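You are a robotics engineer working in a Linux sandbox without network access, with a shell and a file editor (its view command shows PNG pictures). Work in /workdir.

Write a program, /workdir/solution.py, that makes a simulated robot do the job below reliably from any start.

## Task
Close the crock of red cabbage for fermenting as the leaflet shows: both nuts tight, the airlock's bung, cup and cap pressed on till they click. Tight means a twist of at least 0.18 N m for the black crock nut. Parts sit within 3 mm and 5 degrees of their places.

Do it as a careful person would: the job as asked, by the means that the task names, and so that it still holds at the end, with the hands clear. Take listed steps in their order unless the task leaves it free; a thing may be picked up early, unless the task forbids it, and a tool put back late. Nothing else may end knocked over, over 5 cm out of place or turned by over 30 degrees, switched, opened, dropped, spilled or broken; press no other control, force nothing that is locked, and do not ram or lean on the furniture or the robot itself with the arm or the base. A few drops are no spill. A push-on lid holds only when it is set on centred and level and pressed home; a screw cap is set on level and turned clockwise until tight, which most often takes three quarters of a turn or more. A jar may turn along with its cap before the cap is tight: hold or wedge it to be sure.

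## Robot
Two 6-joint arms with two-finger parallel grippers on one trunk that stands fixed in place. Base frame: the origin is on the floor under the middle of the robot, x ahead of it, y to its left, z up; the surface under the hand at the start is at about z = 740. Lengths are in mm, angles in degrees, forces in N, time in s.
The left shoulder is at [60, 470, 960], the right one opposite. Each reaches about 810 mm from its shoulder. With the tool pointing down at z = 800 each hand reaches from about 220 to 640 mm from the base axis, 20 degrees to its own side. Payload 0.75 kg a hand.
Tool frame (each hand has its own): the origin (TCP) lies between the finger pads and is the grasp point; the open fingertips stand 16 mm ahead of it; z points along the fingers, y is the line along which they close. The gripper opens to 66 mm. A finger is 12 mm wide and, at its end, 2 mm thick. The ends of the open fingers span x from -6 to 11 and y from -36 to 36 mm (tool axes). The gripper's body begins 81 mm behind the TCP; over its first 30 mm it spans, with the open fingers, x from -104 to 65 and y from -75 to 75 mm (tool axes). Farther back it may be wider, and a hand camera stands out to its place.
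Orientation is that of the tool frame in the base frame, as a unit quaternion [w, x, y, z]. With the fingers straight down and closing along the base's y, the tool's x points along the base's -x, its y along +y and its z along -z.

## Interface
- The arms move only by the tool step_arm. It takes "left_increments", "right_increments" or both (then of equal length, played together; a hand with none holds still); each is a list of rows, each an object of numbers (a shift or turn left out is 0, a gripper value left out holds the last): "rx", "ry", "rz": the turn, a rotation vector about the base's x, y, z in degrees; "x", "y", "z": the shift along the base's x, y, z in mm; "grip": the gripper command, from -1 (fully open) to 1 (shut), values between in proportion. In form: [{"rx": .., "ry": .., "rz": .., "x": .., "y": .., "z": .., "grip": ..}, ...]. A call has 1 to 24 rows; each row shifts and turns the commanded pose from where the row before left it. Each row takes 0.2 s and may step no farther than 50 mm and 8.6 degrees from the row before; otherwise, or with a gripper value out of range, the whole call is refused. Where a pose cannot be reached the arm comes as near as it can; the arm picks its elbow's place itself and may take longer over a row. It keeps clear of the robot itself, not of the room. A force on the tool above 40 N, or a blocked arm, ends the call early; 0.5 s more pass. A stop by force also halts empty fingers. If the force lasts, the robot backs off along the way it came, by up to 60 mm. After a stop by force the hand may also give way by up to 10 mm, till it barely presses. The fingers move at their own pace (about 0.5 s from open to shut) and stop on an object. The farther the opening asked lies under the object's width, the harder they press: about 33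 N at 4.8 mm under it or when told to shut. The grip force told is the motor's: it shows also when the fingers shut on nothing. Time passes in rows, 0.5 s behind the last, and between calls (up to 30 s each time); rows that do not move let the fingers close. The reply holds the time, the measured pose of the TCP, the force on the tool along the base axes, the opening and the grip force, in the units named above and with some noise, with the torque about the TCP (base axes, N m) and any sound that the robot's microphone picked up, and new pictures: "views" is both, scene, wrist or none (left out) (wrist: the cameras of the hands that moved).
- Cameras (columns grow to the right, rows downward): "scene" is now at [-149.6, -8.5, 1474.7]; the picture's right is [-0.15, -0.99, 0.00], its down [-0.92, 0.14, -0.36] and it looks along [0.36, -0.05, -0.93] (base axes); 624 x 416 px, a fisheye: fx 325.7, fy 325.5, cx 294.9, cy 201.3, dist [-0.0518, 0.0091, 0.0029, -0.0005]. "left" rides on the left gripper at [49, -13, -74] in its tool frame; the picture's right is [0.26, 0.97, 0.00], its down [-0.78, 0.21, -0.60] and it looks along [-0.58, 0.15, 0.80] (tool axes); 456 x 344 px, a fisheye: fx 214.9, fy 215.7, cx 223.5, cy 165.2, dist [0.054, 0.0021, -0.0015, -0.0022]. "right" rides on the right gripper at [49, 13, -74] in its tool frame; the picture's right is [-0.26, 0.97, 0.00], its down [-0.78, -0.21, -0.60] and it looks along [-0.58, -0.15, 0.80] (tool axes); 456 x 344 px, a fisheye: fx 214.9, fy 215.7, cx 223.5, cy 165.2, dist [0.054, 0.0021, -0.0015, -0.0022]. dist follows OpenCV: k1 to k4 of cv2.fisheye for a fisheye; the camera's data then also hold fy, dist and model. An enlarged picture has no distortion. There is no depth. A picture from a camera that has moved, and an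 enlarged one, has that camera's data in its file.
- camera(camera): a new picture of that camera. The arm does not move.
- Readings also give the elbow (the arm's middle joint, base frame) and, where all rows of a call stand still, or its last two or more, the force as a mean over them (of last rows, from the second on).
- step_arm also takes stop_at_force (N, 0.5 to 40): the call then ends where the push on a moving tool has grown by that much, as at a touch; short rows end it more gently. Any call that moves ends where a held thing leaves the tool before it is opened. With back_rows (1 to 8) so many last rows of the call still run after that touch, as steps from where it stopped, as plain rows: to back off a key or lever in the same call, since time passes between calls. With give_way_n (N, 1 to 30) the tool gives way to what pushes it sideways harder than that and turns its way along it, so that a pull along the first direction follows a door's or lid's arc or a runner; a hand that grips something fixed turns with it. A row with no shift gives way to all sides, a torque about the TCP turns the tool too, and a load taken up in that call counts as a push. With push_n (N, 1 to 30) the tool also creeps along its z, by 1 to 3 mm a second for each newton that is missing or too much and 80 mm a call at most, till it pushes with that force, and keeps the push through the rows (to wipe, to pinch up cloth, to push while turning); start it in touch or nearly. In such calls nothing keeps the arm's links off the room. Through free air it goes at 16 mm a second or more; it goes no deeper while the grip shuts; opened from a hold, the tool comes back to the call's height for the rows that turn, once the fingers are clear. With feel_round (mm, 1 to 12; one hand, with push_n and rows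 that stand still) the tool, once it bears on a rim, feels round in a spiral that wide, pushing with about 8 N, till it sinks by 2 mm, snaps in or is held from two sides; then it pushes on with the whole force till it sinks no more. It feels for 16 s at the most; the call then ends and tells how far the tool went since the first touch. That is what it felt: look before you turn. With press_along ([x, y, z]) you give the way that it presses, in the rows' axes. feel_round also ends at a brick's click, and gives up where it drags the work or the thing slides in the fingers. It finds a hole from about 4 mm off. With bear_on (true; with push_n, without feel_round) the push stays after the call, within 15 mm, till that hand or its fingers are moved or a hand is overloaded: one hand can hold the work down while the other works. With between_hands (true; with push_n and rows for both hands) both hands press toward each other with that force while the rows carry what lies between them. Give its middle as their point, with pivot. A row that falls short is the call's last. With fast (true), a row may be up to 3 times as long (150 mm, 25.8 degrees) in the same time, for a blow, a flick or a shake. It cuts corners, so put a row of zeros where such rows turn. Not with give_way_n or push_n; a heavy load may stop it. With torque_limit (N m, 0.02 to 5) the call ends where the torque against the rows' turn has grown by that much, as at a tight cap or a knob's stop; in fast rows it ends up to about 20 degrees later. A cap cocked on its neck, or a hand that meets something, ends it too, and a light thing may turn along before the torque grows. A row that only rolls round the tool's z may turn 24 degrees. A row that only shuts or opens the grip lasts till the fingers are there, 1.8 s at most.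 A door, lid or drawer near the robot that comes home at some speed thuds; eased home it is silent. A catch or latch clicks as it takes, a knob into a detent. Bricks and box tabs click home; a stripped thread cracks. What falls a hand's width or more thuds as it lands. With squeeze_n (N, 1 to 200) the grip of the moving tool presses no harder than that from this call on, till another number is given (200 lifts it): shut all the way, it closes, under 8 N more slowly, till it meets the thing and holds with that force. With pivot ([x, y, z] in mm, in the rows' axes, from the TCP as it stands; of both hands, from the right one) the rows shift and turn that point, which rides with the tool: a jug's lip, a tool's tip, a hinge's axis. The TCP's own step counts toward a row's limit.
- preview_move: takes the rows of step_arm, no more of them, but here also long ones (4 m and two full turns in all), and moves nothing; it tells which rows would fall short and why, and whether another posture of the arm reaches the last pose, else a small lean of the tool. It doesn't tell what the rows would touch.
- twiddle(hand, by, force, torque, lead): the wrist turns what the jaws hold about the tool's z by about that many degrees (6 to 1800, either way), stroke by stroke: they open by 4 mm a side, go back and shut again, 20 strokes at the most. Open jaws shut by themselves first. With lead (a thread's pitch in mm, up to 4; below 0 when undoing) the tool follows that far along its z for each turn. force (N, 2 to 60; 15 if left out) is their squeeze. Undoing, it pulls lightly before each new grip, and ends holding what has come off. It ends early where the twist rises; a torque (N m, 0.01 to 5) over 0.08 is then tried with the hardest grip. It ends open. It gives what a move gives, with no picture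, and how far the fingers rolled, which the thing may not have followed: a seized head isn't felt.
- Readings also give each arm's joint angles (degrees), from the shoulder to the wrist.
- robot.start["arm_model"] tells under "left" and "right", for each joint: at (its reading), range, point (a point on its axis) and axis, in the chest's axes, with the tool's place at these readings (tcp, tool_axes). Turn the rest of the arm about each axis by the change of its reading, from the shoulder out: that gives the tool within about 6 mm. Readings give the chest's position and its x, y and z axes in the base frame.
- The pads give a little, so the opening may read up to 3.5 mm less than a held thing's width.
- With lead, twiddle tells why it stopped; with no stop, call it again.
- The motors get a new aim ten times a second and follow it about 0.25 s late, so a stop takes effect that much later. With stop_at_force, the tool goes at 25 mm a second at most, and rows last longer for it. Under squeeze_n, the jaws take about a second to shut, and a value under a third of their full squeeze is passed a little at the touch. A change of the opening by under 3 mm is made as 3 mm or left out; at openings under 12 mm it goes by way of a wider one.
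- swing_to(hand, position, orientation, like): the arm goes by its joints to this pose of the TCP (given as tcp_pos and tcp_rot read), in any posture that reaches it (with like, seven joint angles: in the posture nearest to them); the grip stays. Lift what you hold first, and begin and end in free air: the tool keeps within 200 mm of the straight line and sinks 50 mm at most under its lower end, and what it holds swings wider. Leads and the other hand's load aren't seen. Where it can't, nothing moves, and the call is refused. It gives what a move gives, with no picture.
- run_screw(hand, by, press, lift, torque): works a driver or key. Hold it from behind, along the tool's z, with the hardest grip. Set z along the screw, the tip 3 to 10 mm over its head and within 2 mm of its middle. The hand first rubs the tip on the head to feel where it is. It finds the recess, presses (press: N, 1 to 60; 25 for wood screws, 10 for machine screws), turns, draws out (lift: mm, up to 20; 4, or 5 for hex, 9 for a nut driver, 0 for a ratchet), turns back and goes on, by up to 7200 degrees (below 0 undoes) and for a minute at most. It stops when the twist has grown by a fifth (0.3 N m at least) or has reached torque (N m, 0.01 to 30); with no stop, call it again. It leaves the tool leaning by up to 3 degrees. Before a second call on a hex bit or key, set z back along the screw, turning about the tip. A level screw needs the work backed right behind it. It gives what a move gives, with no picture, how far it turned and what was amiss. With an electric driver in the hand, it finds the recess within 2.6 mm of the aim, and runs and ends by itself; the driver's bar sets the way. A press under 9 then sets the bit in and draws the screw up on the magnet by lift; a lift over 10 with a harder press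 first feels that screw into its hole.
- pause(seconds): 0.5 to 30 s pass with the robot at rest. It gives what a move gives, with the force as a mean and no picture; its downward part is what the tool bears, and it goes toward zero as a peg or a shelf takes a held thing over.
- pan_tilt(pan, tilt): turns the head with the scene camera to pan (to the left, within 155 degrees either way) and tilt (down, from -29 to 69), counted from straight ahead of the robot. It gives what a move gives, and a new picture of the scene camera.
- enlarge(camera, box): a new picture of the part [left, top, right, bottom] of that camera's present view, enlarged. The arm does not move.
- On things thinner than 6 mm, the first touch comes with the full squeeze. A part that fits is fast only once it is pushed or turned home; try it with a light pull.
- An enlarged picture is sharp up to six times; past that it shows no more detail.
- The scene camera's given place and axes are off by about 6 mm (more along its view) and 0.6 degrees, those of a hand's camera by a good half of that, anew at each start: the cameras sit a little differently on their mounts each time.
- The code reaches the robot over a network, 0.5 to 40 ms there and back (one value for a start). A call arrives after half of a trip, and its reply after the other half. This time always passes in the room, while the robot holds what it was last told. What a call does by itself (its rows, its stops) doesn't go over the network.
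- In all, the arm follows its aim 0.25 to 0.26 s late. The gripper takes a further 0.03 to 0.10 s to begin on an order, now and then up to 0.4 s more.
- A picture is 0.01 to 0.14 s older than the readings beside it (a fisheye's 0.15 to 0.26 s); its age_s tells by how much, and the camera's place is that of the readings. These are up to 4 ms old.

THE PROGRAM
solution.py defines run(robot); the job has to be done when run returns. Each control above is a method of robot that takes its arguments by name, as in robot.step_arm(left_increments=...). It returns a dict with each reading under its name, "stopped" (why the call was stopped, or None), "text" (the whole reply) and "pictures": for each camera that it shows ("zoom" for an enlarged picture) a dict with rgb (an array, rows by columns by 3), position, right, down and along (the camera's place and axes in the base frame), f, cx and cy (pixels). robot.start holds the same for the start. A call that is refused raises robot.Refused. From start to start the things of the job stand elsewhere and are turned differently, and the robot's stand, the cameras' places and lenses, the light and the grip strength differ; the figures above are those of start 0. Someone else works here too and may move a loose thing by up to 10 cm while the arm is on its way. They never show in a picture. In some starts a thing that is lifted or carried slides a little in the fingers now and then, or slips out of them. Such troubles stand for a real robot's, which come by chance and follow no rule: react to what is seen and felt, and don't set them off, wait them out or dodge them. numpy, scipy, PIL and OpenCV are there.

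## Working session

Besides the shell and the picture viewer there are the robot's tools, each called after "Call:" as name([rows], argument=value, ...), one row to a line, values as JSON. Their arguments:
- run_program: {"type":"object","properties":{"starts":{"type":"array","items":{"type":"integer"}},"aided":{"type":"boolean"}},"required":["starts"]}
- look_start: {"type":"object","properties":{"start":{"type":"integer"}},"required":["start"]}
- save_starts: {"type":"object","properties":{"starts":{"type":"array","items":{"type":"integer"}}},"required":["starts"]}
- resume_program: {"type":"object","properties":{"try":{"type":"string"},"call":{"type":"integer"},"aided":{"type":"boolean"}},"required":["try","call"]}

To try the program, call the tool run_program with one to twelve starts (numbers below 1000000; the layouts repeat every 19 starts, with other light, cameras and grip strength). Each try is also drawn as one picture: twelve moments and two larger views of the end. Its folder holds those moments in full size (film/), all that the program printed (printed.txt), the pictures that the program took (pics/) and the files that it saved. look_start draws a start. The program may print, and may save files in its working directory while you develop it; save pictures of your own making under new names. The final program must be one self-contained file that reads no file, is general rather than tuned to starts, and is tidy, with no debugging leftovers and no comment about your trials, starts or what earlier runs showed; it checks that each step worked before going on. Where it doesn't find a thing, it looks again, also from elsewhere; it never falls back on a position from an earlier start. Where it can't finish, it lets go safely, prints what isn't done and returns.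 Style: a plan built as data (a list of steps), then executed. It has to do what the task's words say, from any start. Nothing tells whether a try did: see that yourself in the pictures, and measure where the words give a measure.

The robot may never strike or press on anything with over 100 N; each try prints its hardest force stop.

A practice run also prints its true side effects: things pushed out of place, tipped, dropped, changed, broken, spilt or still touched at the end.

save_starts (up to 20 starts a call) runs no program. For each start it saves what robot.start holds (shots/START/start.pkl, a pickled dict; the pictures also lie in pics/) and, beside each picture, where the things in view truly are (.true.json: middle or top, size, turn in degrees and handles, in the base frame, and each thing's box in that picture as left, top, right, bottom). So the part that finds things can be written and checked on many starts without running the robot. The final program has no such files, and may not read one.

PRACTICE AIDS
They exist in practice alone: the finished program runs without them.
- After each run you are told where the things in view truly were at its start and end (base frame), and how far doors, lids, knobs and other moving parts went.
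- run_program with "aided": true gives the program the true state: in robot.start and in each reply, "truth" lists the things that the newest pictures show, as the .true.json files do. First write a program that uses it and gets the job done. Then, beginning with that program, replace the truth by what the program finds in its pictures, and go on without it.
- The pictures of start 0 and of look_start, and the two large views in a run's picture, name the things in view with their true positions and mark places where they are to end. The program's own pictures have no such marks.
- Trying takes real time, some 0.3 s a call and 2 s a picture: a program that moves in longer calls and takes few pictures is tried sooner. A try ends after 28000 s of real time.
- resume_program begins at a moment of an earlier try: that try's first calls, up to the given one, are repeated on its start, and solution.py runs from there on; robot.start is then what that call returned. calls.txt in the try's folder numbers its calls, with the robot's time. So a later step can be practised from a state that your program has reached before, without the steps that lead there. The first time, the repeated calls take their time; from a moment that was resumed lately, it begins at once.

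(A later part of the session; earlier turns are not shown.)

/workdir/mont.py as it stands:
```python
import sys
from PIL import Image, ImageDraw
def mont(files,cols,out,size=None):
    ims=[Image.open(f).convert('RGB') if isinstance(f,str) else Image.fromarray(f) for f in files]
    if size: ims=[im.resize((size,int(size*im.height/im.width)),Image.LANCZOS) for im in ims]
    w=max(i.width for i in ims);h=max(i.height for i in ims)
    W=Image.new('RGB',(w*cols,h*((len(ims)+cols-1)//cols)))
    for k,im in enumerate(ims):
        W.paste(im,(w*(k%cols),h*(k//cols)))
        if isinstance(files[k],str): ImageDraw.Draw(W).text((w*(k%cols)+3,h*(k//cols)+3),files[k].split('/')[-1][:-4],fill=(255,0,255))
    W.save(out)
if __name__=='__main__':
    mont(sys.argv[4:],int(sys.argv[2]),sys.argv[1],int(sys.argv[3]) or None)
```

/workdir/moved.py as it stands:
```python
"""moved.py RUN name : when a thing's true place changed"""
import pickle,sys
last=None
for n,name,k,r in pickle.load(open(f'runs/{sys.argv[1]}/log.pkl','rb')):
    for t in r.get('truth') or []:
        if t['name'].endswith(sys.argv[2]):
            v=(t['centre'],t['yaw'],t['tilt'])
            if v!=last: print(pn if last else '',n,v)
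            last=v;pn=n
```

```bash
cd /workdir && cat parts/c_vision.py parts/d_belief.py
```

```text
# ---------------------------------------------------------------- Fitting shapes to pictures

def features(rgb):
    total = rgb.sum(-1) + 30
    return np.stack([np.log(total), (rgb[..., 0] - rgb[..., 1]) / total, (rgb[..., 2] - rgb[..., 1]) / total], -1)


def contrasts():
    """The weights for a change of features that tell each material from each other one behind it."""
    gap = features(COLOURS)[:, None] - features(COLOURS)
    weights = gap / np.square([0.3, 0.06, 0.06])
    weights /= (weights * gap).sum(-1, keepdims=True) + 1e-9
    weights[:, ANY], weights[ANY] = ON_GREEN, 0
    return weights


CONTRAST = contrasts()


def strength(change, contrast):
    """How much a change of features, from outside to inside, looks like the edge. With no contrast, any does."""
    signed = np.maximum((change * contrast[:, None]).sum(-1), 0)
    return np.where(contrast.any(1)[:, None], signed, norm(change * [0.9, 2.5, 2.5], axis=-1))


def camera_pose(data):
    axes = np.array([data['right'], data['down'], data['along']]).T
    return pose(Rotation.from_matrix(axes).as_matrix(), data['position'])


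def fisheye_pixel(lens, X):
    off = np.arctan2(norm(X[:, :2], axis=1), X[:, 2])[:, None]
    bent = off * (1 + lens['dist'][0] * off ** 2 + lens['dist'][1] * off ** 4)
    return unit(X[:, :2]) * bent * lens['f'] + [lens['cx'], lens['cy']]


class Picture:
    """An enlarged picture; T is the camera's pose as the robot tells it."""

    def __init__(self, data):
        self.rgb, self.T = np.asarray(data['rgb'], np.float32), camera_pose(data)
        self.f, self.c = data['f'], np.array([data['cx'], data['cy']]) - 0.5
        self.size, self.slopes = np.array(self.rgb.shape[1::-1]), {}

    def slope(self, blur):
        if blur not in self.slopes:
            F = cv2.GaussianBlur(features(cv2.GaussianBlur(self.rgb, (0, 0), 0.8)), (0, 0), blur)
            self.slopes[blur] = [2.5 * blur * np.gradient(F, axis=k) for k in (1, 0)]
        return self.slopes[blur]

    def pixel(self, X):
        return X[..., :2] / np.maximum(X[..., 2:], 1e-3) * self.f + self.c

    def shows(self, uv):
        return ((uv > 3) & (uv < self.size - 4)).all(-1)

    def sample(self, uv, image=None):
        uv = np.clip(uv, -9, 9999).astype(np.float32)
        return cv2.remap(self.rgb if image is None else image, uv[..., 0], uv[..., 1], cv2.INTER_LINEAR,
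                         borderMode=cv2.BORDER_REPLICATE)


class Outline:
    """The edge points of a shape that a picture should show; `where` is the shape's pose in the camera."""

    def __init__(self, pic, shape, where, others):
        eye = inv(where)[:3, 3]
        step = np.clip(7 * norm(eye) / pic.f, 0.8, 12)
        found = [e for body in shape if body.drawn for e in body.edges(eye, step)]
        X, T, N = [np.concatenate([e[i] for e in found] + [np.zeros((0, 3))]) for i in range(3)]
        look = np.concatenate([np.full(len(e[0]), e[3]) for e in found] + [np.zeros(0, int)])
        out = unit(np.cross(T, eye - X))
        out *= np.sign((out * N).sum(1, keepdims=True) + 1e-9)
        P = carry(where, X)
        keep = (P[:, 2] > 15) & pic.shows(pic.pixel(P))
        for body in shape:
            keep[keep] = ~body.hides((X + 0.12 * out)[keep], eye)
        for other, at in others:
            back = inv(at)
            for body in other:
                keep[keep] = ~body.hides(carry(back @ where, (X + 0.3 * out)[keep]), back[:3, 3])
        beyond = (X + 0.7 * out + 300 * unit(X + 0.7 * out - eye))[keep]
        behind = np.full(len(beyond), ANY)
        for other, at in [*others, (shape, where)]:
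            back = inv(at)
            for body in other:
                behind[body.hides(carry(back @ where, beyond), back[:3, 3])] = body.look
        self.pic, self.X, self.uv, self.look = pic, X[keep], pic.pixel(P[keep]), look[keep]
        self.contrast = CONTRAST[self.look, behind]
        self.worth = np.where(self.contrast.any(1), 1, 0.25)
        self.t = unit(pic.pixel(carry(where, (X + 0.05 * T)[keep])) - self.uv)
        self.n = self.t[:, ::-1] * [1, -1]
        self.n *= np.sign(((pic.pixel(carry(where, (X + 0.05 * out)[keep])) - self.uv) * self.n).sum(1, keepdims=True))

    def moved(self, where):
        """How far each point moves across its edge (pixels) when the shape stands at `where`."""
        return ((self.pic.pixel(carry(where, self.X)) - self.uv) * self.n).sum(1)

    def rates(self, where):
        return np.array([self.moved(where @ nudge(d)) - self.moved(where) for d in np.eye(6) * 0.01]).T / 0.01

    def score(self, where, nudges, blur):
        """For each of many nudges, how well the edge points would lie on edges."""
        k = np.linspace(0, len(self.X) - 1, min(110, len(self.X))).astype(int)
        R = where[:3, :3] @ Rotation.from_rotvec(nudges[:, 3:], degrees=True).as_matrix()
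        uv = self.pic.pixel(self.X[k] @ R.swapaxes(1, 2) + carry(where, nudges[:, :3])[:, None]).swapaxes(0, 1)
        gx, gy = [self.pic.sample(uv, g) for g in self.pic.slope(blur)]
        power = strength(-gx * self.n[k, :1, None] - gy * self.n[k, 1:, None], self.contrast[k])
        return np.average(np.where(self.pic.shows(uv), power / (power + 0.3), 0.15), 0, self.worth[k])

    def search(self, reach):
        """Finds, across each edge point, up to three likely edges within `reach` pixels."""
        s = np.arange(-reach - 3, reach + 4)
        line = self.uv[:, None] + s[:, None] * self.n[:, None]
        rgb = sum(self.pic.sample(line + k * self.t[:, None]) for k in (-2, -0.7, 0.7, 2)) / 4
        F = features(rgb)
        power = strength(F[:, :-4] + F[:, 1:-3] - F[:, 3:-1] - F[:, 4:], self.contrast) / 2
        sharp = norm(rgb[:, :-4] + 2 * rgb[:, 1:-3] - 2 * rgb[:, 3:-1] - rgb[:, 4:], axis=-1)
        sharp = np.where((self.look == STONE)[:, None], 400 * power, sharp)
        a, b, c = sharp[:, :-2], sharp[:, 1:-1], sharp[:, 2:]
        power = np.where((b > a) & (b >= c) & (b > 12), power[:, 1:-1], 0)
        best = np.argsort(-power, 1)[:, :3]
        rows = np.arange(len(best))[:, None]
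        self.offset = (s[3:-3] + (a - c) / np.minimum(2 * (a - 2 * b + c), -1e-6))[rows, best]
        self.trust = np.clip((power[rows, best] - 0.04) / 0.2, 0, 1)

    def match(self, where, slack):
        """The misses (pixels) to the likeliest edges, and their weights."""
        miss = self.offset - self.moved(where)[:, None]
        weight = self.trust / (1 + (miss / slack) ** 2) ** 2
        rows, best = np.arange(len(miss)), weight.argmax(1)
        return miss[rows, best], weight[rows, best]


Fit = namedtuple('Fit', 'quality nudge info outline')
NO_FIT = Fit(0., np.zeros(6), np.zeros((6, 6)), None)
FEWEST_POINTS = 14


def rough_fit(outline, where, S):
    """A random search, ever finer, for the nudge within the covariance S that puts the outline on edges."""
    A = outline.rates(where)
    spread = np.sqrt(((A @ S) * A).sum(1).max())
    size = np.ptp(outline.uv, axis=0).max()
    draw, root = np.random.default_rng(0), np.linalg.cholesky(S)
    seeds, scale, count = np.zeros((1, 6)), 1.3, int(np.clip(spread ** 2 * 8, 300, 3000))
    while spread * scale > 2:
        blur = float(np.clip(np.round(min(spread * scale / 3, size / 12)), 1.5, 7))
        tried = np.r_[seeds, np.repeat(seeds, count, 0) + draw.normal(size=(len(seeds) * count, 6)) * scale]
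        score = outline.score(where, tried @ root.T, blur) - 0.002 * (tried ** 2).sum(1)
        seeds, scale, count = tried[np.argsort(-score)[:8]], scale * 0.4, 45
    return root @ seeds[0]


def fit_shape(pic, shape, where, S, others=()):
    """Fits a shape whose pose in the camera is `where`, with covariance S. The quality runs from 0 to 1."""
    outline = Outline(pic, shape, where, others)
    if len(outline.X) < FEWEST_POINTS:
        return NO_FIT
    y, prior = rough_fit(outline, where, S), inv(S)
    for reach, slacks in ((9, (5, 3.5, 2.5)), (5, (2.5, 1.8, 1.5, 1.5))):
        outline = Outline(pic, shape, where @ nudge(y), others)
        if len(outline.X) < FEWEST_POINTS:
            return NO_FIT
        outline.search(reach)
        A = outline.rates(where @ nudge(y))
        for slack in slacks:
            miss, weight = outline.match(where @ nudge(y), slack)
            info = A.T @ (A * weight[:, None])
            y = y + np.linalg.solve(info + prior, A.T @ (weight * miss) - prior @ y)
    return Fit(weight @ outline.worth / (outline.worth.sum() + 3), y, info, outline)


# ---------------------------------------------------------------- What is believed, and how surely

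class Belief:
    """The joint covariance of all frames' errors. Each frame takes up its own corrections."""

    def __init__(self):
        self.P, self.frames = np.zeros((0, 0)), []

    def enter(self, frame, sigma):
        frame.belief, frame.index = self, len(self.P) + np.arange(len(sigma))
        self.P = np.pad(self.P, (0, len(sigma)))
        self.P[frame.index, frame.index] = np.square(sigma)
        self.frames.append(frame)

    def fade(self, index, kept, added):
        self.P[index] *= kept
        self.P[:, index] *= kept
        self.P[np.ix_(index, index)] += added

    def correct(self, H, S, y, info):
        """Takes in that H x, of covariance S, is best put at y, given news of the weight `info`."""
        cross = self.P @ H.T
        step = cross @ np.linalg.solve(S, y)
        self.P -= cross @ info @ np.linalg.solve(np.eye(6) + S @ info, cross.T)
        self.P = (self.P + self.P.T) / 2
        for frame in self.frames:
            frame.absorb(step[frame.index])


class Frame:
    """A pose on a parent frame, or in the room."""

    def __init__(self, belief, local, sigma, parent=None):
        self.local, self.parent = local, parent
        belief.enter(self, sigma)

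    @property
    def T(self):
        return self.local if self.parent is None else self.parent.T @ self.local

    def absorb(self, step):
        self.local = self.local @ nudge(step)

    def jacobian(self):
        J = np.zeros((6, len(self.belief.P)))
        J[:, self.index] = np.eye(6)
        return J if self.parent is None else J + passed_on(self.local) @ self.parent.jacobian()

    def seen_from(self, other):
        """This frame's pose in the other, and how that hangs on the errors."""
        if other is None:
            return self.T, self.jacobian()
        local = inv(other.T) @ self.T
        return local, self.jacobian() - passed_on(local) @ other.jacobian()

    def attach(self, parent):
        self.local, J = self.seen_from(parent)
        self.parent, P = parent, self.belief.P
        P[self.index] = J @ P
        P[:, self.index] = P @ J.T

    def spin(self, yaw):
        """Turns the frame about its own z axis, along with its errors."""
        self.local, P = self.local @ turn('z', yaw), self.belief.P
        P[self.index] = passed_on(turn('z', yaw)) @ P[self.index]
        P[:, self.index] = P[:, self.index] @ passed_on(turn('z', yaw)).T

    def doubt(self, sigma):
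        """The covariance, in this frame's axes, of shifts and turns with these spreads about the base's axes."""
        R = np.kron(np.eye(2), self.T[:3, :3])
        return R.T @ np.diag(np.square(sigma)) @ R

    def loosen(self, sigma):
        self.belief.fade(self.index, 1, self.doubt(sigma))

    def put(self, local, sigma, parent=None):
        self.local, self.parent = local, parent
        self.belief.fade(self.index, 0, self.doubt(sigma))


class HandFrame:
    """Where a hand truly is, given its readings."""
    SPREAD = np.r_[1, 1, 1, 3, 3, 4,                # the joints' offsets
                   0, 0.2, 0.3, 1, 1, 0,            # their sag, for each N m
                   [0.004] * 6,                     # the scale of their readings
                   1.5, 1.5, 1.5, 0.2, 0.2, 0.2,    # the place of the shoulder
                   0.8, 0.8, 0.8, 0.2, 0.2, 0.2]    # a rest that changes along the way
    MIDDLE = np.array([0, 30, 70, 0, 60, 0])

    def __init__(self, belief, side, read):
        self.side, self.read, self.load, self.errors = side, read, 0., np.zeros(30)
        belief.enter(self, self.SPREAD)
        self.absorb(0)

    def chain(self, read):
        q = joints(self.side, read)
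        terms = np.array([np.ones(6), weight_torques(links(self.side, q), self.load), q - self.MIDDLE])
        at = shift(*shoulder(self.side))
        base = at @ nudge(self.errors[18:24]) @ inv(at)
        return [base @ T for T in links(self.side, q + (terms * self.errors[:18].reshape(3, 6)).sum(0))], terms

    def true(self, read):
        return self.chain(read)[0][-1] @ FLANGE @ nudge(self.errors[24:])

    def reading_for(self, T):
        read = T @ inv(self.T) @ self.read
        for _ in range(3):
            read = read @ inv(self.true(read)) @ T
        return read

    def absorb(self, step):
        self.errors = self.errors + step
        self.T = self.true(self.read)

    def take_reading(self, read):
        d = difference(self.read, read)
        kept = np.exp(-(norm(d[:3]) + 3 * norm(d[3:])) / 200)
        self.belief.fade(self.index[24:], kept, np.diag((1 - kept ** 2) * self.SPREAD[24:] ** 2))
        self.read = read
        self.absorb(np.r_[np.zeros(24), (kept - 1) * self.errors[24:]])

    def jacobian(self):
        frames, terms = self.chain(self.read)
        by_joint = np.kron(np.eye(2), self.T[:3, :3].T) @ rates(frames, self.T[:3, 3])
        J = np.zeros((6, len(self.belief.P)))
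        J[:, self.index] = np.hstack([by_joint * t for t in terms]
                                     + [passed_on(shift(*-shoulder(self.side)) @ self.T), np.eye(6)])
        return J


class Thing(Frame):
    def __init__(self, belief, name, kind):
        super().__init__(belief, np.eye(4), np.zeros(6))
        self.name, self.kind, self.known = name, kind, False
        step = np.clip(max(np.abs(body.v).max() for body in kind.shape) / 16, 4, 20)
        self.cloud = np.concatenate([body.points(step) for body in kind.shape if body.solid])
        self.middle = np.array([0, 0, self.cloud[:, 2].max() / 2])
        self.radius = norm(self.cloud - self.middle, axis=1).max()
        self.lying = next((tilt for tilt in kind.rests if tilt % 180), 0)

    @property
    def root(self):
        """The lowest thing of the stack that it is part of."""
        return self.parent.root if isinstance(self.parent, Thing) else self

    @property
    def centre(self):
        return carry(self.T, self.middle)

    @property
    def tilt(self):
        return angle(self.T[:3, 2], (0, 0, 1))

    def resting(self, xy, tilt=0, yaw=0):
        """Its pose on the table, with its middle over xy."""
        T = turn('z', yaw) @ turn('y', tilt) @ shift(*-self.middle)
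        low = min(carry(T, self.cloud)[:, 2].min(), carry(T, [0, 0, 0])[2])
        return shift(*xy[:2], TABLE - low) @ T
```

```bash
cd /workdir && cat parts/e_sight.py parts/g_choose.py parts/g_wind.py
```

```text
# ---------------------------------------------------------------- Looking

GOOD_FIT = 0.42
ON_TABLE = (4, 4, 0.2, 0.1, 0.1, 3)
IN_HAND = (1.5, 1.5, 1.5, 3, 3, 3)
COLOUR_SPREAD = np.array([0.35, 0.12, 0.11])


class Sight:
    """Keeps the belief up to date from the three cameras."""

    def __init__(self, robot):
        self.robot, self.belief, self.lenses = robot, Belief(), robot.start['pictures']
        self.hands, self.cameras, self.mounts, self.widths = {}, {}, {}, {}
        for side in SIDES:
            self.hands[side] = hand = HandFrame(self.belief, side, tool_pose(robot.start, side))
            self.mounts[side] = inv(hand.read) @ camera_pose(self.lenses[side])
            self.cameras[side] = Frame(self.belief, self.mounts[side], (2.5, 2.5, 4.5, 0.3, 0.3, 0.3), hand)
            self.widths[side] = robot.start[side + '_gripper_width']
        self.cameras['scene'] = Frame(self.belief, camera_pose(self.lenses['scene']), (4, 4, 8, 0.5, 0.5, 0.5))
        self.things = {name: Thing(self.belief, name, kind) for label, kind in KINDS.items()
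                       for name in (('left nut', 'right nut') if label == 'nut' else (label,))}
        self.table = None

    def known(self, *but):
        return [thing for thing in self.things.values() if thing.known and thing not in but]

    def picture(self, camera, X, margin=6):
        """An enlarged picture round the points X, or None if they are out of view."""
        lens, X = self.lenses[camera], carry(inv(self.cameras[camera].T), X)
        size = np.array(np.shape(lens['rgb'])[1::-1])
        X = X[X[:, 2] > 0.5 * norm(X, axis=1)]
        if not len(X):
            return None
        uv = fisheye_pixel(lens, X)
        half = np.maximum(np.ptp(uv, axis=0) / 2 + margin, max(size[0] / 11, 42 * lens['f'] / norm(X.mean(0))))
        middle = (uv.min(0) + uv.max(0)) / 2
        low, high = np.maximum(middle - half, 0), np.minimum(middle + half, size)
        if (high - low).min() < 30:
            return None
        pic = Picture(self.robot.enlarge(camera=camera, box=[int(v) for v in (*low, *high)])['pictures']['zoom'])
        if camera in SIDES:
            self.hands[camera].take_reading(pic.T @ inv(self.mounts[camera]))
        return pic

    def in_the_way(self, camera, thing, T):
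        """The shapes, with their poses in the camera, that lie before or behind the thing at T, farthest first."""
        back = inv(self.cameras[camera].T)
        bodies = [(other.kind.shape, back @ other.T, other.middle, other.radius) for other in self.known(thing)]
        for side, hand in self.hands.items():
            bodies.append((fingers(self.widths[side] - 0.5), back @ hand.T, (0, 0, -35), 90))
            if side != camera:
                bodies.append((HAND_BODY, back @ hand.T, (0, 0, -130), 130))
                bodies.append(([FOREARM], back @ hand.chain(hand.read)[0][2], (150, 0, 0), 160))
        at = carry(back @ T, thing.middle)

        def width(X, radius):
            return np.degrees(np.arcsin(radius / norm(X))) if norm(X) > radius else 180
        bodies.sort(key=lambda body: -norm(carry(body[1], body[2])))
        return [(shape, where) for shape, where, middle, radius in bodies for X in [carry(where, middle)]
                if angle(X, at) < width(X, radius) + width(at, thing.radius + 15)]

    def blur_of(self, where, size):
        """The covariance of what one picture gets wrong about a shape, however many edge points it has."""
        eye = inv(where)[:3, 3]
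        S = np.diag([0.1 ** 2 + (norm(eye) / 3000) ** 2] * 3 + [0.1 ** 2 + (8 / size) ** 2] * 3)
        S[:3, :3] += np.outer(eye, eye) * (0.002 + 0.1 / size) ** 2
        return S

    def observe(self, pic, camera, thing, doubt=None, whole=False):
        """Fits the thing in the picture, and believes a good fit. With a doubt, it may have moved by that much:
        by itself, or with the whole stack that it is part of."""
        if pic is None:
            return False
        where, H = thing.seen_from(self.cameras[camera])
        S = H @ self.belief.P @ H.T + self.blur_of(where, thing.radius)
        others, mover = self.in_the_way(camera, thing, thing.T), thing.root if whole else thing
        fit = fit_shape(pic, thing.kind.shape, where, S, others)
        if doubt is not None and fit.quality < 0.8:
            more = H[:, mover.index] @ mover.doubt(doubt) @ H[:, mover.index].T
            wider = fit_shape(pic, thing.kind.shape, where, S + more, others)
            if wider.quality > max(1.2 * fit.quality + 0.04, GOOD_FIT):
                fit, S = wider, S + more
                mover.loosen(doubt)
        if fit.quality > GOOD_FIT:
            self.belief.correct(H, S, fit.nudge, fit.info)
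        self.last_fit = fit #DEV
        return fit.quality > GOOD_FIT

    def look(self, camera, thing, doubt=None, whole=False):
        """Takes a picture of the thing, and tells whether it is about where it is believed."""
        return self.observe(self.picture(camera, carry(thing.T, thing.cloud[::5])), camera, thing, doubt, whole)

    def see_fingers(self, side):
        """Learns from the fingertips how the hand's camera sits on its mount."""
        camera, width = self.cameras[side], self.widths[side]
        tips = carry(self.hands[side].T, list(product((-12, 18), (-width / 2 - 14, width / 2 + 14), (-8, 16))))
        pic, where = self.picture(side, tips), inv(camera.local)
        H = np.zeros((6, len(self.belief.P)))
        H[:, camera.index] = -passed_on(where)
        S = H @ self.belief.P @ H.T + np.diag([0.15] * 6) ** 2
        fit = fit_shape(pic, fingers(width), where, S)
        if fit.quality > GOOD_FIT:
            self.belief.correct(H, S, fit.nudge, fit.info)
        return fit.quality > GOOD_FIT

    def overview(self):
        """A picture of all that the arms reach, and its colours against the table's. It also finds the table."""
        pic = self.picture('scene', list(product((230, 800), (-560, 560), (TABLE,))))
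        rgb = cv2.GaussianBlur(pic.rgb, (0, 0), 1)
        green = cv2.morphologyEx(np.uint8(rgb[..., 1] > 1.04 * rgb[..., ::2].max(-1) + 2), cv2.MORPH_OPEN,
                                 np.ones((5, 5)))
        count, labels, stats, _ = cv2.connectedComponentsWithStats(green)
        if count < 2:
            raise Trouble('the table is not in view')
        top = labels == 1 + stats[1:, cv2.CC_STAT_AREA].argmax()
        if self.table is None:
            corners = self.on_plane(pic, cv2.convexHull(np.argwhere(top)[:, ::-1].astype(np.int32))[:, 0], TABLE)
            self.table = cv2.boxPoints(cv2.minAreaRect(corners[:, :2].astype(np.float32)))
        log = np.log(rgb + 12)
        log -= np.median(log[top], 0)
        return pic, np.stack([log.mean(-1), log[..., 0] - log[..., 1], log[..., 2] - log[..., 1]], -1)

    def on_plane(self, pic, uv, z):
        T = self.cameras['scene'].T
        rays = np.c_[(uv - pic.c) / pic.f, np.ones(len(uv))] @ T[:3, :3].T
        return T[:3, 3] + rays * (z - T[2, 3]) / rays[:, 2:]

    def inside_table(self, xy):
        """How far a point lies inside the table's edge."""
        return cv2.pointPolygonTest(self.table, (float(xy[0]), float(xy[1])), True)

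    def spots(self, pic, colours, thing):
        """Up to three places where the overview shows a patch of the thing's colour and size."""
        colour, inner, outer, height = thing.kind.mark
        cell = max(2.5, outer / 16)
        grid = np.stack(np.meshgrid(np.arange(150, 950, cell), np.arange(-750, 750, cell), [TABLE + height]), -1)[:, :, 0]
        alike = np.exp(-0.5 * (((colours - colour) / COLOUR_SPREAD) ** 2).sum(-1)).astype(np.float32)
        camera = self.cameras['scene'].T
        plan = pic.sample(pic.pixel(carry(inv(camera), grid)), alike)
        half = int((1.6 * outer + 4) / cell)
        r = np.hypot(*np.mgrid[-half:half + 1, -half:half + 1]) * cell
        patch = (r >= inner) & (r <= outer)
        round_it = ((r > 1.2 * outer + 2) & (r < 1.6 * outer + 4)) | (r < inner - 18)
        score = cv2.filter2D(plan, -1, patch / patch.sum() - 0.8 * round_it / round_it.sum())
        peaks = (score == cv2.dilate(score, np.ones((half, half)))) & (score > 0.1)
        twins = [other for other in self.known(thing) if norm((np.array(other.kind.mark[0]) - colour) / COLOUR_SPREAD) < 2]
        found = []
        for value, X in sorted(zip(score[peaks], grid[peaks]), key=lambda peak: -peak[0]):
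            behind = self.on_plane(pic, pic.pixel(carry(inv(camera), [X])), TABLE + 1)
            taken = any(body.hides(carry(inv(other.T), behind), carry(inv(other.T), camera[:3, 3]))[0]
                        for other in twins for body in other.kind.shape if body.drawn)
            if self.inside_table(X) > -20 and not taken and not any(norm(other.centre - X) < 16 for other in twins):
                found.append((value, X))
        return [(value, X) for value, X in found[:3] if value > 0.55 * found[0][0]]

    def find(self, thing, pic, colours):
        """Looks for the thing all over the table, in every way that it may lie."""
        kind, camera, tried = thing.kind, self.cameras['scene'], []
        thing.known = False
        for value, X in self.spots(pic, colours, thing):
            zoom = self.picture('scene', np.r_[circle(8), [[0, 0, 0.7], [0, 0, -0.7]]] * (thing.radius + 12) + X)
            for tilt in kind.rests if zoom else ():
                lying = 0 < tilt < 180
                for yaw in range(0, 360 if lying else kind.period or 1, 30 if kind.period != 360 else 90):
                    T, leans = thing.resting(X, tilt, yaw), thing.name == 'cup'
                    sigma = np.r_[[4 + thing.radius / 10] * 2, 3 if leans else 0.2, [6 if leans else 0.2] * 2,
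                                  14 if lying or kind.period else 0.1]
                    thing.put(T, sigma)
                    where, H = thing.seen_from(camera)
                    S = H @ self.belief.P @ H.T + self.blur_of(where, thing.radius)
                    fit = fit_shape(zoom, kind.shape, where, S, self.in_the_way('scene', thing, T))
                    tried.append((fit.quality + 0.3 * value - 0.03 * (tilt > 0), T, sigma, H, S, fit, zoom))
        if tried:
            _, T, sigma, H, S, fit, zoom = max(tried, key=lambda entry: entry[0])
            if fit.quality > GOOD_FIT:
                thing.put(T, sigma)
                self.belief.correct(H, S, fit.nudge, fit.info)
                thing.known = True
        return thing.known


def tool_pose(reply, side):
    return pose(Rotation.from_quat(np.roll(reply[side + '_tcp_rot'], -1)).as_matrix(), reply[side + '_tcp_pos'])


# ---------------------------------------------------------------- Choosing arm and grasp

LEANS = np.arange(-75, 76, 7.5)
YAWS = np.arange(0, 360, 15)
OPEN = 66
Way = namedtuple('Way', 'cost side grasp goal')


def grasps(grip):
    """The hand's poses on a thing, by hold, lean and yaw."""
    pad = shift(-2.8, 0, grip.depth - 16)
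    holds = [[shift(0, side * grip.offset, height) @ pointing(0, lean) @ pad for lean in LEANS]
             for height in grip.heights for side in ((1, -1) if grip.offset else (0,))]
    return np.array([turn('z', yaw) for yaw in YAWS]) @ np.array(holds)[:, :, None]


def posture_costs(side, poses, lift):
    """How awkward it is to come down on each of these poses from `lift` above. A stretched arm is unsteady."""
    flat = poses.reshape(-1, 4, 4)
    low, high = joints(side, flat), joints(side, shift(z=lift) @ flat)
    costs = strain(low) + 0.5 * strain(high) + (low[:, 3] / 120) ** 2 + (low[:, 5] / 200) ** 2
    costs += (np.maximum(70 - low[:, 2], 0) / 17) ** 2
    return costs.reshape(poses.shape[:-2])


def room_costs(poses, costs, hand, cloud):
    """Adds how tight it is for the hand at each pose."""
    costs = costs.copy()
    for k in map(tuple, np.argwhere(np.isfinite(costs))):
        gap = hand.room(poses[k], cloud)
        if gap > 0.3:
            gap = min(gap, hand.room(shift(z=35) @ poses[k], cloud))
        costs[k] += 4 / (gap + 0.5) if gap > 0.3 else np.inf
    return costs


def opening(grip):
    return min(OPEN, grip.width + 14)


class Chooser:
    """Finds the hand and grasp that take a thing to its goal, if need be by way of a stop on the table."""

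    def __init__(self, sight, thing, goal, lift):
        self.sight, self.thing, self.goal, self.grip = sight, thing, goal, thing.kind.grip
        self.grasps, self.cloud = grasps(self.grip), cloud_of(sight.known(thing))
        self.level = np.eye(4) if thing.kind.period else turn('z', heading(thing.T[2, :2]))
        self.picks = self.costs(thing.T @ self.level, 50, opening(self.grip))
        self.puts = self.costs(goal, lift, self.grip.width + 5)
        for costs in self.puts.values():
            costs += (LEANS[:, None] / 40) ** 2

    def costs(self, T, lift, width=None):
        """For each hand, what each grasp costs on the thing at T. Without a width, room is not minded."""
        poses, found = T @ self.grasps, {}
        for side in SIDES:
            costs = posture_costs(side, poses, lift) + 6 * poses[..., 2, 1] ** 2
            if width:
                cloud = np.r_[self.cloud, carry(T, self.thing.cloud)]
                costs = room_costs(poses, costs, Hand(width), cloud)
            found[side] = costs
        return found

    def hop(self, picks, puts, goal):
        """The best way from a pick to a put with one hold."""
        ways = []
        for side in SIDES:
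            put = puts[side]
            if self.thing.kind.period:
                total = picks[side] + np.minimum(put, np.roll(put, len(YAWS) // 2, -1))
            else:
                total = picks[side] + put.min(-1, keepdims=True)
            best = np.unravel_index(total.argmin(), total.shape)
            ways.append(Way(total[best], side, self.level @ self.grasps[best], goal))
        return min(ways, key=lambda way: way.cost)

    def stops(self):
        """Free places on the table, with each way that the thing may be turned there."""
        thing, lying = self.thing, self.thing.tilt > 45
        yaws = range(0, 360, 45) if lying else range(0, thing.kind.period or 1, 30)
        reach = norm((thing.cloud - thing.middle)[:, :3 if lying else 2], axis=1).max()
        for xy in product(range(320, 680, 50), range(-325, 326, 50)):
            if self.sight.inside_table(xy) > 0.7 * reach + 20 and norm(self.cloud[:, :2] - xy, axis=1).min() > reach + 18:
                yield from (thing.resting(xy, thing.lying if lying else 0, yaw) for yaw in yaws)

    def by_stop(self, T, width=None):
        there = self.costs(T, 50, width)
        first = self.hop(self.picks, there, T)
        return first._replace(cost=first.cost + self.hop(there, self.puts, self.goal).cost)

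    def best(self):
        way = self.hop(self.picks, self.puts, self.goal)
        if way.cost > 6.5:
            likely = sorted(map(self.by_stop, self.stops()), key=lambda stop: stop.cost)[:24:3]
            way = min([way] + [self.by_stop(stop.goal, opening(self.grip)) for stop in likely], key=lambda w: w.cost)
        if not np.isfinite(way.cost):
            raise Trouble('no grasp reaches the ' + self.thing.name)
        return way


# ---------------------------------------------------------------- Turning a nut

class Winder:
    """Turns a nut clockwise in strokes about its stud. The shoulder rests, as it would stick where it turns back."""
    GAP, PITCH, SNUG = 42, 1.0, 0.22
    SHARES = np.linspace(0, 1, 13)

    def __init__(self, sight, arms, nut, seat):
        self.sight, self.nut, self.seat = sight, nut, seat
        self.home, self.bias, self.share, self.excess = self.place, np.zeros(6), 0, 0
        hand, cloud = Hand(self.GAP), cloud_of(sight.known(nut))
        for self.lean, self.arm in product(range(0, 55, 3), arms):
            self.half = min(75, np.degrees(np.arccos(1 - 14 / max(14, 200 * np.sin(np.radians(self.lean))))))
            middle = self.arm.joints_for(self.hand_at(self.home, 0.7 * self.half, self.lean))
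            if middle[2] > 52:
                self.plan(middle[1])
                if np.isfinite(strain(self.path)).all() and min(hand.room(T, cloud) for T in self.poses) > 0:
                    return
        raise Trouble('no hand can turn the ' + nut.name)

    @property
    def place(self):
        return np.r_[self.nut.centre[:2], (self.nut.parent.T @ self.seat)[2, 3] + 14]

    @property
    def gap(self):
        """How far the nut stands over its seat."""
        return self.nut.local[2, 3] - self.seat[2, 3]

    def hand_at(self, place, yaw, lean):
        azimuth = heading(self.home - shoulder(self.arm.side))
        return shift(*place) @ pointing(azimuth + yaw, lean) @ shift(-2.8, 0, -10.5)

    def plan(self, level):
        """Lays out a stroke with the shoulder at this angle. It draws the nut a little toward where it first was."""
        pull, self.poses = np.clip(0.5 * (self.home - self.place), -1.2, 1.2), []
        for share in self.SHARES:
            at, yaw, lean = self.place + share * pull, self.half * (1 - 2 * share), self.lean
            for _ in range(3):
                a, b = [self.arm.joints_for(self.hand_at(at, yaw, lean + more))[1] for more in (0, 1)]
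                lean -= np.clip((a - level) / (b - a), -6, 6)
            self.poses.append(self.hand_at(at, yaw, lean))
        self.path = np.array([self.arm.joints_for(T) for T in self.poses])

    def aims(self, start, end):
        """The commands from one share of the stroke to another."""
        way = np.clip(np.gradient(self.path, axis=0) / 0.15, -1, 1) * (1 if end > start else -1)
        aims = self.path + way * Arm.FRICTION + self.bias
        aims[:, 1] = self.arm.aim[1]
        return list(interp1d(self.SHARES, aims, axis=0)(np.linspace(start, end, int(11.9 * abs(end - start)) + 2)))

    def look(self):
        sight, side = self.sight, self.arm.side
        pic = sight.picture(side, carry(self.nut.T, self.nut.cloud), 45)
        seen = [sight.observe(pic, side, thing, ON_TABLE, True) for thing in (sight.things['lid'], self.nut)]
        if not seen[1]:
            raise Trouble('the %s is not where it was' % self.nut.name)

    def approach(self):
        arm = self.arm
        arm.open(self.GAP)
        arm.travel(arm.within_reach(shift(z=40) @ self.poses[0]))
        self.look()
        self.plan(self.path[0, 1])
        arm.move(arm.within_reach(shift(z=35) @ self.poses[0]), 4)
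        arm.sink(shift(z=14) @ self.poses[0])
        arm.line_up(self.poses[0], 1.5)
        arm.lower(self.poses[0], 5)
        arm.aim_at([arm.aim - [0, 0.6, 0, 0, 0, 0]])

    def grip(self, squeeze):
        """Swings back, and grips the nut where it is now seen."""
        arm = self.arm
        if self.share:
            arm.aim_at(self.aims(self.share, 0), rest=0)
        self.look()
        self.plan(arm.q[1])
        for _ in range(5):
            if norm(arm.miss(self.poses[0])[:3] * [1, 1, 0.4]) < 1:
                break
            arm.aim_at([arm.aim + 0.6 * arm.mend(self.poses[0], True)], rest=0)
        self.bias += arm.aim - self.aims(0, 0)[0]
        arm.shut(squeeze)

    def stroke(self, squeeze, pace, enough):
        """Turns in steps of `pace` degrees. Tells whether the twists beyond a snug one have summed up to enough."""
        arm, shares = self.arm, np.linspace(0, 1, int(2 * self.half / pace) + 2)
        self.grip(squeeze)
        twists = []
        for start, self.share in zip(shares, shares[1:]):
            arm.aim_at(self.aims(start, self.share)[int(start > 0):], rest=0)
            self.twist = arm.reply[arm.side + '_ft_torque'][2]
            twists.append(self.twist)
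            self.excess = max(0, self.excess + self.twist - self.SNUG)
            if self.excess > enough:
                break
        print('  stroke', self.sight.robot.n, 'gap %.1f' % self.gap, 'drift', (self.place - self.home)[:2].round(1), twists, arm.width) #DEV
        arm.open(self.GAP)
        self.nut.absorb(np.r_[0, 0, -self.PITCH * self.share * self.half / 180, 0, 0, 0])
        self.nut.loosen((0, 0, 0.2, 0, 0, 0))
        self.nut.parent.loosen((1.5, 1.5, 0, 0, 0, 1))
        return self.excess > enough

    def run_down(self):
        if not any(self.gap < 0.9 or self.stroke(20, 40, 0.08) for _ in range(int(2000 / self.half))):
            raise Trouble('the %s does not go down its stud' % self.nut.name)

    def tighten(self):
        if not any(self.stroke(200, 8, 0.33) for _ in range(int(500 / self.half))) or self.gap > 1.8:
            raise Trouble('the %s does not get tight' % self.nut.name)
```

```bash
cd /workdir && cat src/wrap.py src/x4.py build.py off.py sub.py py 2>/dev/null; ls; ls runs
```

```text
# ======================= development only
import pickle, base64, zlib, time, traceback
np.set_printoptions(precision=2, suppress=True, linewidth=200)
class Spy:
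    def __init__(s, robot):
        s.r, s.start, s.Refused, s.n, s.truth, s.log, s.where, s.busy = robot, robot.start, robot.Refused, CALL0, {}, [], {}, ''
    def __getattr__(s, name):
        if name.startswith('__'): raise AttributeError(name)
        def call(**k):
            r = getattr(s.r, name)(**k); s.n += 1
            for t in r.get('truth') or []: s.truth[(t['name'], t['centre'][1] > 1e9)] = (s.n, t)
            if r.get('truth'): s.last_truth = r['truth']
            for t in r.get('truth') or []:
                nm = t['name'].split()[-1]
                if nm != 'nut' and 'yaw' in t:
                    o = s.where.get(nm)
                    if o and nm != getattr(s, 'busy', '') and norm(np.subtract(o[1], t['centre'])) > 3.5: print('   MOVED %s %s -> %s between %d and %d' % (nm, o[1], t['centre'], o[0], s.n))
                    s.where[nm] = (s.n, t['centre'])
            s.log.append((s.n, name, k, {a: b for a, b in r.items() if a != 'pictures'}))
            if name not in ('enlarge', 'camera', 'pan_tilt'):
                extra = [l for l in r['text'].split('\n') if not any(l.startswith(p) for p in ('t:', 'left_', 'right_', 'chest', 'head pan', 'truth', 'left joints allow', 'right joints allow'))]
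                if any(e.strip() for e in extra): print('   [%d %s] %s' % (s.n, name, ' | '.join(extra)[:400]))
            return r
        return call
_observe, _picture = Sight.observe, Sight.picture
SHOWN = {'pic': None}
def flush():
    if SHOWN['pic'] is not None and SHOWN['tag']:
        cv2.imwrite('v%04d_%s.jpg' % (SHOWN['n'], SHOWN['cam']), SHOWN['im'][..., ::-1], [1, 88])
        if VERBOSE: print('   v%04d %s %s' % (SHOWN['n'], SHOWN['cam'], ' '.join(SHOWN['tag'])))
    SHOWN['pic'] = None
def picture(self, camera, X, margin=6):
    flush(); pic = _picture(self, camera, X, margin)
    if pic is not None: SHOWN.update(pic=pic, n=self.robot.n, cam=camera, tag=[], im=pic.rgb.astype(np.uint8))
    return pic
def observe(self, pic, camera, thing, *a):
    where = thing.seen_from(self.cameras[camera])[0]
    ok = _observe(self, pic, camera, thing, *a)
    if pic is not None and SHOWN['pic'] is pic:
        fit = self.last_fit
        SHOWN['tag'].append('%s:%.2f' % (thing.name[:3], fit.quality) + ('(%.1f,%.1f)' % (norm(fit.nudge[:3]), norm(fit.nudge[3:])) if fit.quality > GOOD_FIT else ''))
        if fit.outline is not None:
            at = where @ nudge(fit.nudge); w = fit.outline.match(at, 1.5)[1]
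            for p, k in zip(pic.pixel(carry(at, fit.outline.X)), w):
                cv2.circle(SHOWN['im'], (int(p[0] * 16), int(p[1] * 16)), 14, (0, 255, 255) if k > .3 else (255, 0, 255), -1, cv2.LINE_AA, 4)
    return ok
Sight.observe, Sight.picture = observe, picture
def versus(job, *names):
    out = []
    for t in getattr(job.robot, 'last_truth', []):
        k = t['name'].split()[-1]
        ths = [th for th in job.sight.known() if th.name.split()[-1] == k and (not names or th.name in names)]
        if k == 'leaflet': continue
        if not ths:
            if not names: out.append(k + ' UNKNOWN')
            continue
        th = min(ths, key=lambda th: norm(th.centre - t['centre']))
        if names and k == 'nut' and norm(th.centre - t['centre']) > 40: continue
        out.append('%s %s t%.0f/%.0f' % (k, (th.centre - t['centre']).round(0).astype(int).tolist(), th.tilt, t['tilt']) + (' @%s %s' % (t['centre'], t['foot_top_z']) if names else ''))
    if out: print('   vs truth:', '; '.join(out))
def traced(cls, name, after=None):
    old = getattr(cls, name)
    def new(self, *a, **k):
        print('>> %d %s %s' % (self.robot.n, name, ' '.join(getattr(x, 'name', None) or getattr(x, 'side', None) or getattr(x, 'thing', '') for x in a if isinstance(x, (Thing, Arm, Step)))))
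        if name in SAVE_AT: save(self, a, name); self.robot.where.pop(self.robot.busy, 0); self.robot.busy = a[0].thing
        try: return old(self, *a, **k)
        finally:
            flush()
            if after: after(self, *a)
    setattr(cls, name, new)
def state(job):
    fr = [{k: v for k, v in f.__dict__.items() if k in ('local', 'errors', 'read', 'load', 'known', 'index')} for f in job.sight.belief.frames]
    F = job.sight.belief.frames
    return dict(n=job.robot.n, P=job.sight.belief.P, fr=fr, par=[F.index(f.parent) if getattr(f, 'parent', None) is not None else None for f in F],
                table=job.sight.table, mounts=job.sight.mounts, widths=job.sight.widths,
                lenses={c: {**{k: v for k, v in l.items() if k != 'rgb'}, 'shape': np.shape(l['rgb'])} for c, l in job.sight.lenses.items()},
                arms={s: dict(aim=a.aim, droop=a.droop, held=a.held and a.held.name) for s, a in job.arms.items()},
                job={k: v for k, v in job.__dict__.items() if k not in ('robot', 'sight', 'things', 'arms', 'winder')})
def save(job, a, name):
    pickle.dump(state(job), open('state_%04d_%s.pkl' % (job.robot.n, name), 'wb'))
def restore(robot):
    SS = pickle.loads(zlib.decompress(base64.b64decode(STATE)))
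    if 'left_tcp_pos' not in robot.start: robot.start = {k: v for k, v in robot.pause(seconds=.5).items() if k != 'pictures'}
    S = min(SS, key=lambda S: sum(norm(S['fr'][i]['read'][:3, 3] - robot.start[s + '_tcp_pos']) for i, s in ((0, 'left'), (2, 'right'))))
    robot.n += S['n']
    robot.start = {**robot.start, 'pictures': {c: {**l, 'rgb': np.zeros(l['shape'], np.uint8)} for c, l in S['lenses'].items()}}
    job = Job(robot); W = job.sight; F = W.belief.frames
    W.belief.P, W.table, W.mounts, W.widths = S['P'], S['table'], S['mounts'], S['widths']
    for f, d, p in zip(F, S['fr'], S['par']):
        f.__dict__.update(d)
        if isinstance(f, HandFrame): f.absorb(0)
        else: f.parent = None if p is None else F[p]
    for s, a in job.arms.items():
        d = S['arms'][s]; a.aim, a.held = d['aim'], d['held'] and job.things[d['held']]; a.droop = d.get('droop', a.droop)
    job.__dict__.update(S['job'])
    return job
SAVE_AT = ('carry_out',)
traced(Job, 'survey', lambda job, *a: VERBOSE and versus(job))
traced(Job, 'pick', lambda job, arm, thing, *a: versus(job, thing.name))
for name in ('check', 'leave'): traced(Job, name, lambda job, arm, step, *a: versus(job, step.thing, step.onto))
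for name in ('carry_out', 'set_down', 'recover', 'calibrate'): traced(Job, name)
_run = run
def run(robot):
    spy = Spy(robot)
    try: (experiment if 'experiment' in globals() else _run)(spy)
    except Exception: print(traceback.format_exc()[-1200:])
    flush(); pickle.dump(spy.log, open('log.pkl', 'wb'))
def experiment(robot):
    job=restore(robot)
    for step in PLAN[6:]: job.carry_out(step)
    job.survey();versus(job);save(job,0,'end')
#!/usr/bin/env python3
"""build.py [final] [exp=src/x.py] [state=runs/../state.pkl] [quiet]"""
import sys,glob,zlib,base64,pickle
A=dict((a.split('=')+[1])[:2] for a in sys.argv[1:])
s=''.join(open(f).read() for f in sorted(glob.glob('/workdir/parts/*.py')))
if 'final' in A: s=''.join(l for l in s.splitlines(True) if '#DEV' not in l)
else:
    raw=pickle.dumps([pickle.load(open(f,'rb')) for f in A['state'].split(',')]) if 'state' in A else None
    s+='\n\nVERBOSE=%r\nCALL0=%d\nSTATE=%r\n'%(int(A.get('v',0)),0,base64.b64encode(zlib.compress(raw)) if raw else None)
    s+=open('/workdir/src/wrap.py').read()
    if 'exp' in A: s+='\n'+open(A['exp']).read()
compile(s,'solution.py','exec');open('/workdir/solution.py','w').write(s);print(len(s.splitlines()),'lines')
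"""offline: job = load('runs/../state.pkl')"""
from dev import *
import base64,zlib
VERBOSE=0;CALL0=0;STATE=None
exec(open('/workdir/src/wrap.py').read())
def load(path,start=0):
    global STATE
    class R: pass
    r=R();r.start=pickle.load(open(f'/workdir/shots/{start}/start.pkl','rb'));r.n=0
    STATE=base64.b64encode(zlib.compress(pickle.dumps([pickle.load(open(path,'rb'))])))
    S=pickle.load(open(path,'rb'))
    return restore(r)
def sub(f,*pairs):
    f='/workdir/parts/'+f+'.py' if '/' not in f else f
    s=open(f).read()
    for a,b in pairs:
        assert s.count(a)==1,(f,s.count(a),a); s=s.replace(a,b)
    open(f,'w').write(s)
def cut(f,start,end,new):
    f='/workdir/parts/'+f+'.py' if '/' not in f else f
    s=open(f).read();assert s.count(start)==1,(s.count(start),start);i=s.index(start);j=s.index(end,i+1) if end else len(s)
    open(f,'w').write(s[:i]+new+s[j:])
#!/bin/bash
PYTHONPATH=$PYTHONPATH:/workdir exec python3 "$@"
build.py
cmdlog.py
dev.py
lg.py
mont.py
moved.py
off.py
old
parts
pics
py
runs
shots
solution.py
src
start0
sub.py
t1.py
t2.py
t3.py
t4.py
tmp
002_start0
003_start0
004_start0
005_start0
005_start7
006_start0
006_start7
007_start0
007_start7
008_start0
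008_start12
008_start7
009_start0
010_start21
010_start22
010_start23
010_start24
010_start27
010_start28
010_start29
010_start32
010_start33
010_start34
011_start3
012_start3
013_start3
014_start3
015_start3
016_start3
017_start3
017_start7
018_start3
018_start7
019_start3
019_start7
020_start3
021_start3
022_start3
023_start3
024_start3
025_start3
026_start3
027_start3
028_start3
029_start3
```

```bash
cd /workdir && cat runs/029_start3/printed.txt | cut -c1-220 | sed -n 1,200p | tail -90; ls runs/029_start3 | tail -80 | tr '\n' ' '
```

```text
>> 861 carry_out right nut
>> 861 survey 
winder right 21 36.421599439179474
  stroke 890 gap 1.0 drift [0.6 0.3] [0.08, 0.01, 0.05, 0.02, 0.0, 0.03, 0.05, 0.08, 0.0, 0.02] 28.9
  stroke 909 gap 0.8 drift [1.6 0.2] [0.02, 0.04, 0.0, 0.04, 0.01, 0.02, 0.07, -0.05, 0.07, -0.01] 28.1
  stroke 925 gap 0.5 drift [ 1.9 -0.8] [-0.01, 0.06, 0.01, 0.01, 0.04, 0.02, 0.05, 0.1, -0.03, 0.11] 28.5
  stroke 944 gap 0.3 drift [1.7 0.3] [0.04, 0.0, 0.09, 0.07, 0.07, 0.06, 0.03, 0.05, 0.03, -0.07] 28.9
  stroke 960 gap 0.1 drift [ 2.  -0.1] [0.05, 0.08, 0.04, 0.06, 0.05, 0.04, 0.05, 0.09, 0.1, 0.09] 28.1
  stroke 977 gap -0.2 drift [-2.1 -1.4] [0.04, 0.08, 0.18, 0.15, 0.13, 0.27, 0.28, 0.46] 28.1
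>> 978 carry_out left nut
>> 979 survey 
winder left 0 75
  stroke 1016 gap 0.1 drift [ 2.2 -0.1] [0.09, 0.04, 0.1, 0.07, 0.08, 0.14, 0.07, 0.04, 0.07, 0.07, 0.03, 0.1, 0.13, 0.13, 0.07, 0.1, 0.07, 0.09, 0.12] 28.1
  stroke 1044 gap -0.4 drift [ 2.6 -0.1] [0.14, 0.12, 0.15, 0.14, 0.1, 0.12, 0.1, 0.08, 0.09, 0.1, 0.11, 0.09, 0.06, 0.07, 0.09, 0.11, 0.13, 0.15, 0.11] 28.1
  stroke 1070 gap -0.9 drift [2.2 0.6] [0.14, 0.15, 0.18, 0.16, 0.15, 0.14, 0.17, 0.19, 0.17, 0.13, 0.12, 0.17, 0.19, 0.18, 0.18, 0.12, 0.14, 0.17, 0.12] 28.1
  stroke 1085 gap -1.4 drift [3.1 0.2] [0.19, 0.22, 0.25, 0.25, 0.25, 0.25, 0.27, 0.31, 0.61] 28.5
>> 1086 carry_out bung
>> 1087 survey 
>> 1090 pick left bung
gripped bung 0.0 22.5
   vs truth: bung [65, -44, 0] t0/0 @[284.0, 145.0, 752.0] [740.0, 764.0]
Trouble: the bung is not between the fingers
>> 1105 recover 
>> 1108 survey 
>> 1114 pick left bung
gripped bung 26.1 29.7
   vs truth: bung [4, 3, 0] t0/0 @[284.0, 144.0, 752.0] [740.0, 764.0]
Trouble: the bung is not between the fingers
>> 1129 recover 
>> 1132 survey 
>> 1136 pick left bung
gripped bung 25.7 32.2
   vs truth: bung [6, 3, 0] t0/1 @[282.0, 144.0, 752.0] [740.0, 764.0]
Trouble: the bung is not between the fingers
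>> 1152 recover 
>> 1155 survey 
>> 1159 pick left bung
gripped bung 25.7 32.2
   vs truth: bung [3, 3, -1] t0/0 @[284.0, 143.0, 753.0] [741.0, 765.0]
Trouble: the bung is not between the fingers
>> 1179 recover 
>> 1182 survey 
>> 1186 pick left bung
gripped bung 26.5 26.8
   vs truth: bung [3, 3, 0] t0/0 @[284.0, 143.0, 752.0] [740.0, 764.0]
Trouble: the bung is not between the fingers
>> 1202 recover 
>> 1205 survey 
>> 1209 pick left bung
gripped bung 26.1 31.7
   vs truth: bung [4, 3, 0] t0/1 @[284.0, 143.0, 752.0] [740.0, 764.0]
Trouble: the bung is not between the fingers
Traceback (most recent call last):
  File "solution.py", line 1713, in run
    try: (experiment if 'experiment' in globals() else _run)(spy)
         ~~~~~~~~~~~~~~~~~~~~~~~~~~~~~~~~~~~~~~~~~~~~~~~~~~~^^^^^
  File "solution.py", line 1719, in experiment
    for step in PLAN[6:]: job.carry_out(step)
                          ~~~~~~~~~~~~~^^^^^^
  File "solution.py", line 1674, in new
    try: return old(self, *a, **k)
                ~~~^^^^^^^^^^^^^^^
  File "solution.py", line 1570, in carry_out
    raise Trouble('too many tries')
<run_path>.Trouble: too many tries

calls.txt film film.png log.pkl pics printed.txt solution.py state_0861_carry_out.pkl state_0978_carry_out.pkl state_1086_carry_out.pkl v0862_scene.jpg v0868_right.jpg v0874_right.jpg v0893_right.jpg v0912_right.jpg v0928_right.jpg v0947_right.jpg v0963_right.jpg v0983_scene.jpg v0988_left.jpg v0996_left.jpg v1020_left.jpg v1048_left.jpg v1074_left.jpg v1090_scene.jpg v1095_left.jpg v1098_left.jpg v1104_left.jpg v1112_scene.jpg v1113_scene.jpg v1119_left.jpg v1122_left.jpg v1128_left.jpg v1136_scene.jpg v1141_left.jpg v1144_left.jpg v1151_left.jpg v1159_scene.jpg v1164_left.jpg v1167_left.jpg v1172_left.jpg v1186_scene.jpg v1191_left.jpg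 v1194_left.jpg v1200_left.jpg v1209_scene.jpg v1214_left.jpg v1217_left.jpg v1225_left.jpg 
```

View /workdir/start0/pics/000_scene.png

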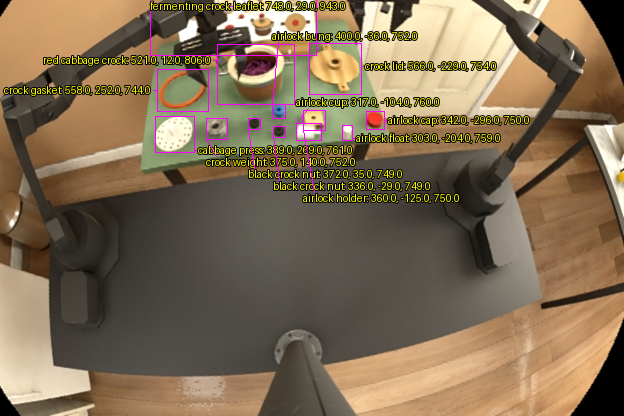

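```bash
cd /workdir/runs/029_start3 && python3 ../../mont.py ../../tmp/m.jpg 3 420 v1095_left.jpg v1098_left.jpg v1104_left.jpg v1119_left.jpg v1122_left.jpg v1128_left.jpg; cd /workdir; python3 moved.py 029_start3 bung | head -20
```

```text
 862 ([345.0, 99.0, 752.0], -121.0, 0)
1095 1096 ([304.0, 130.0, 752.0], -127.0, 0)
1096 1097 ([284.0, 145.0, 752.0], -128.0, 0)
1128 1129 ([284.0, 144.0, 752.0], -128.0, 0)
1130 1131 ([284.0, 144.0, 752.0], -129.0, 0)
1151 1152 ([282.0, 144.0, 752.0], -127.0, 1)
1152 1153 ([283.0, 144.0, 752.0], -127.0, 0)
1178 1179 ([284.0, 143.0, 753.0], -127.0, 0)
1179 1180 ([284.0, 143.0, 752.0], -127.0, 0)
1201 1202 ([284.0, 143.0, 752.0], -126.0, 0)
1225 1226 ([284.0, 143.0, 752.0], -127.0, 1)
```

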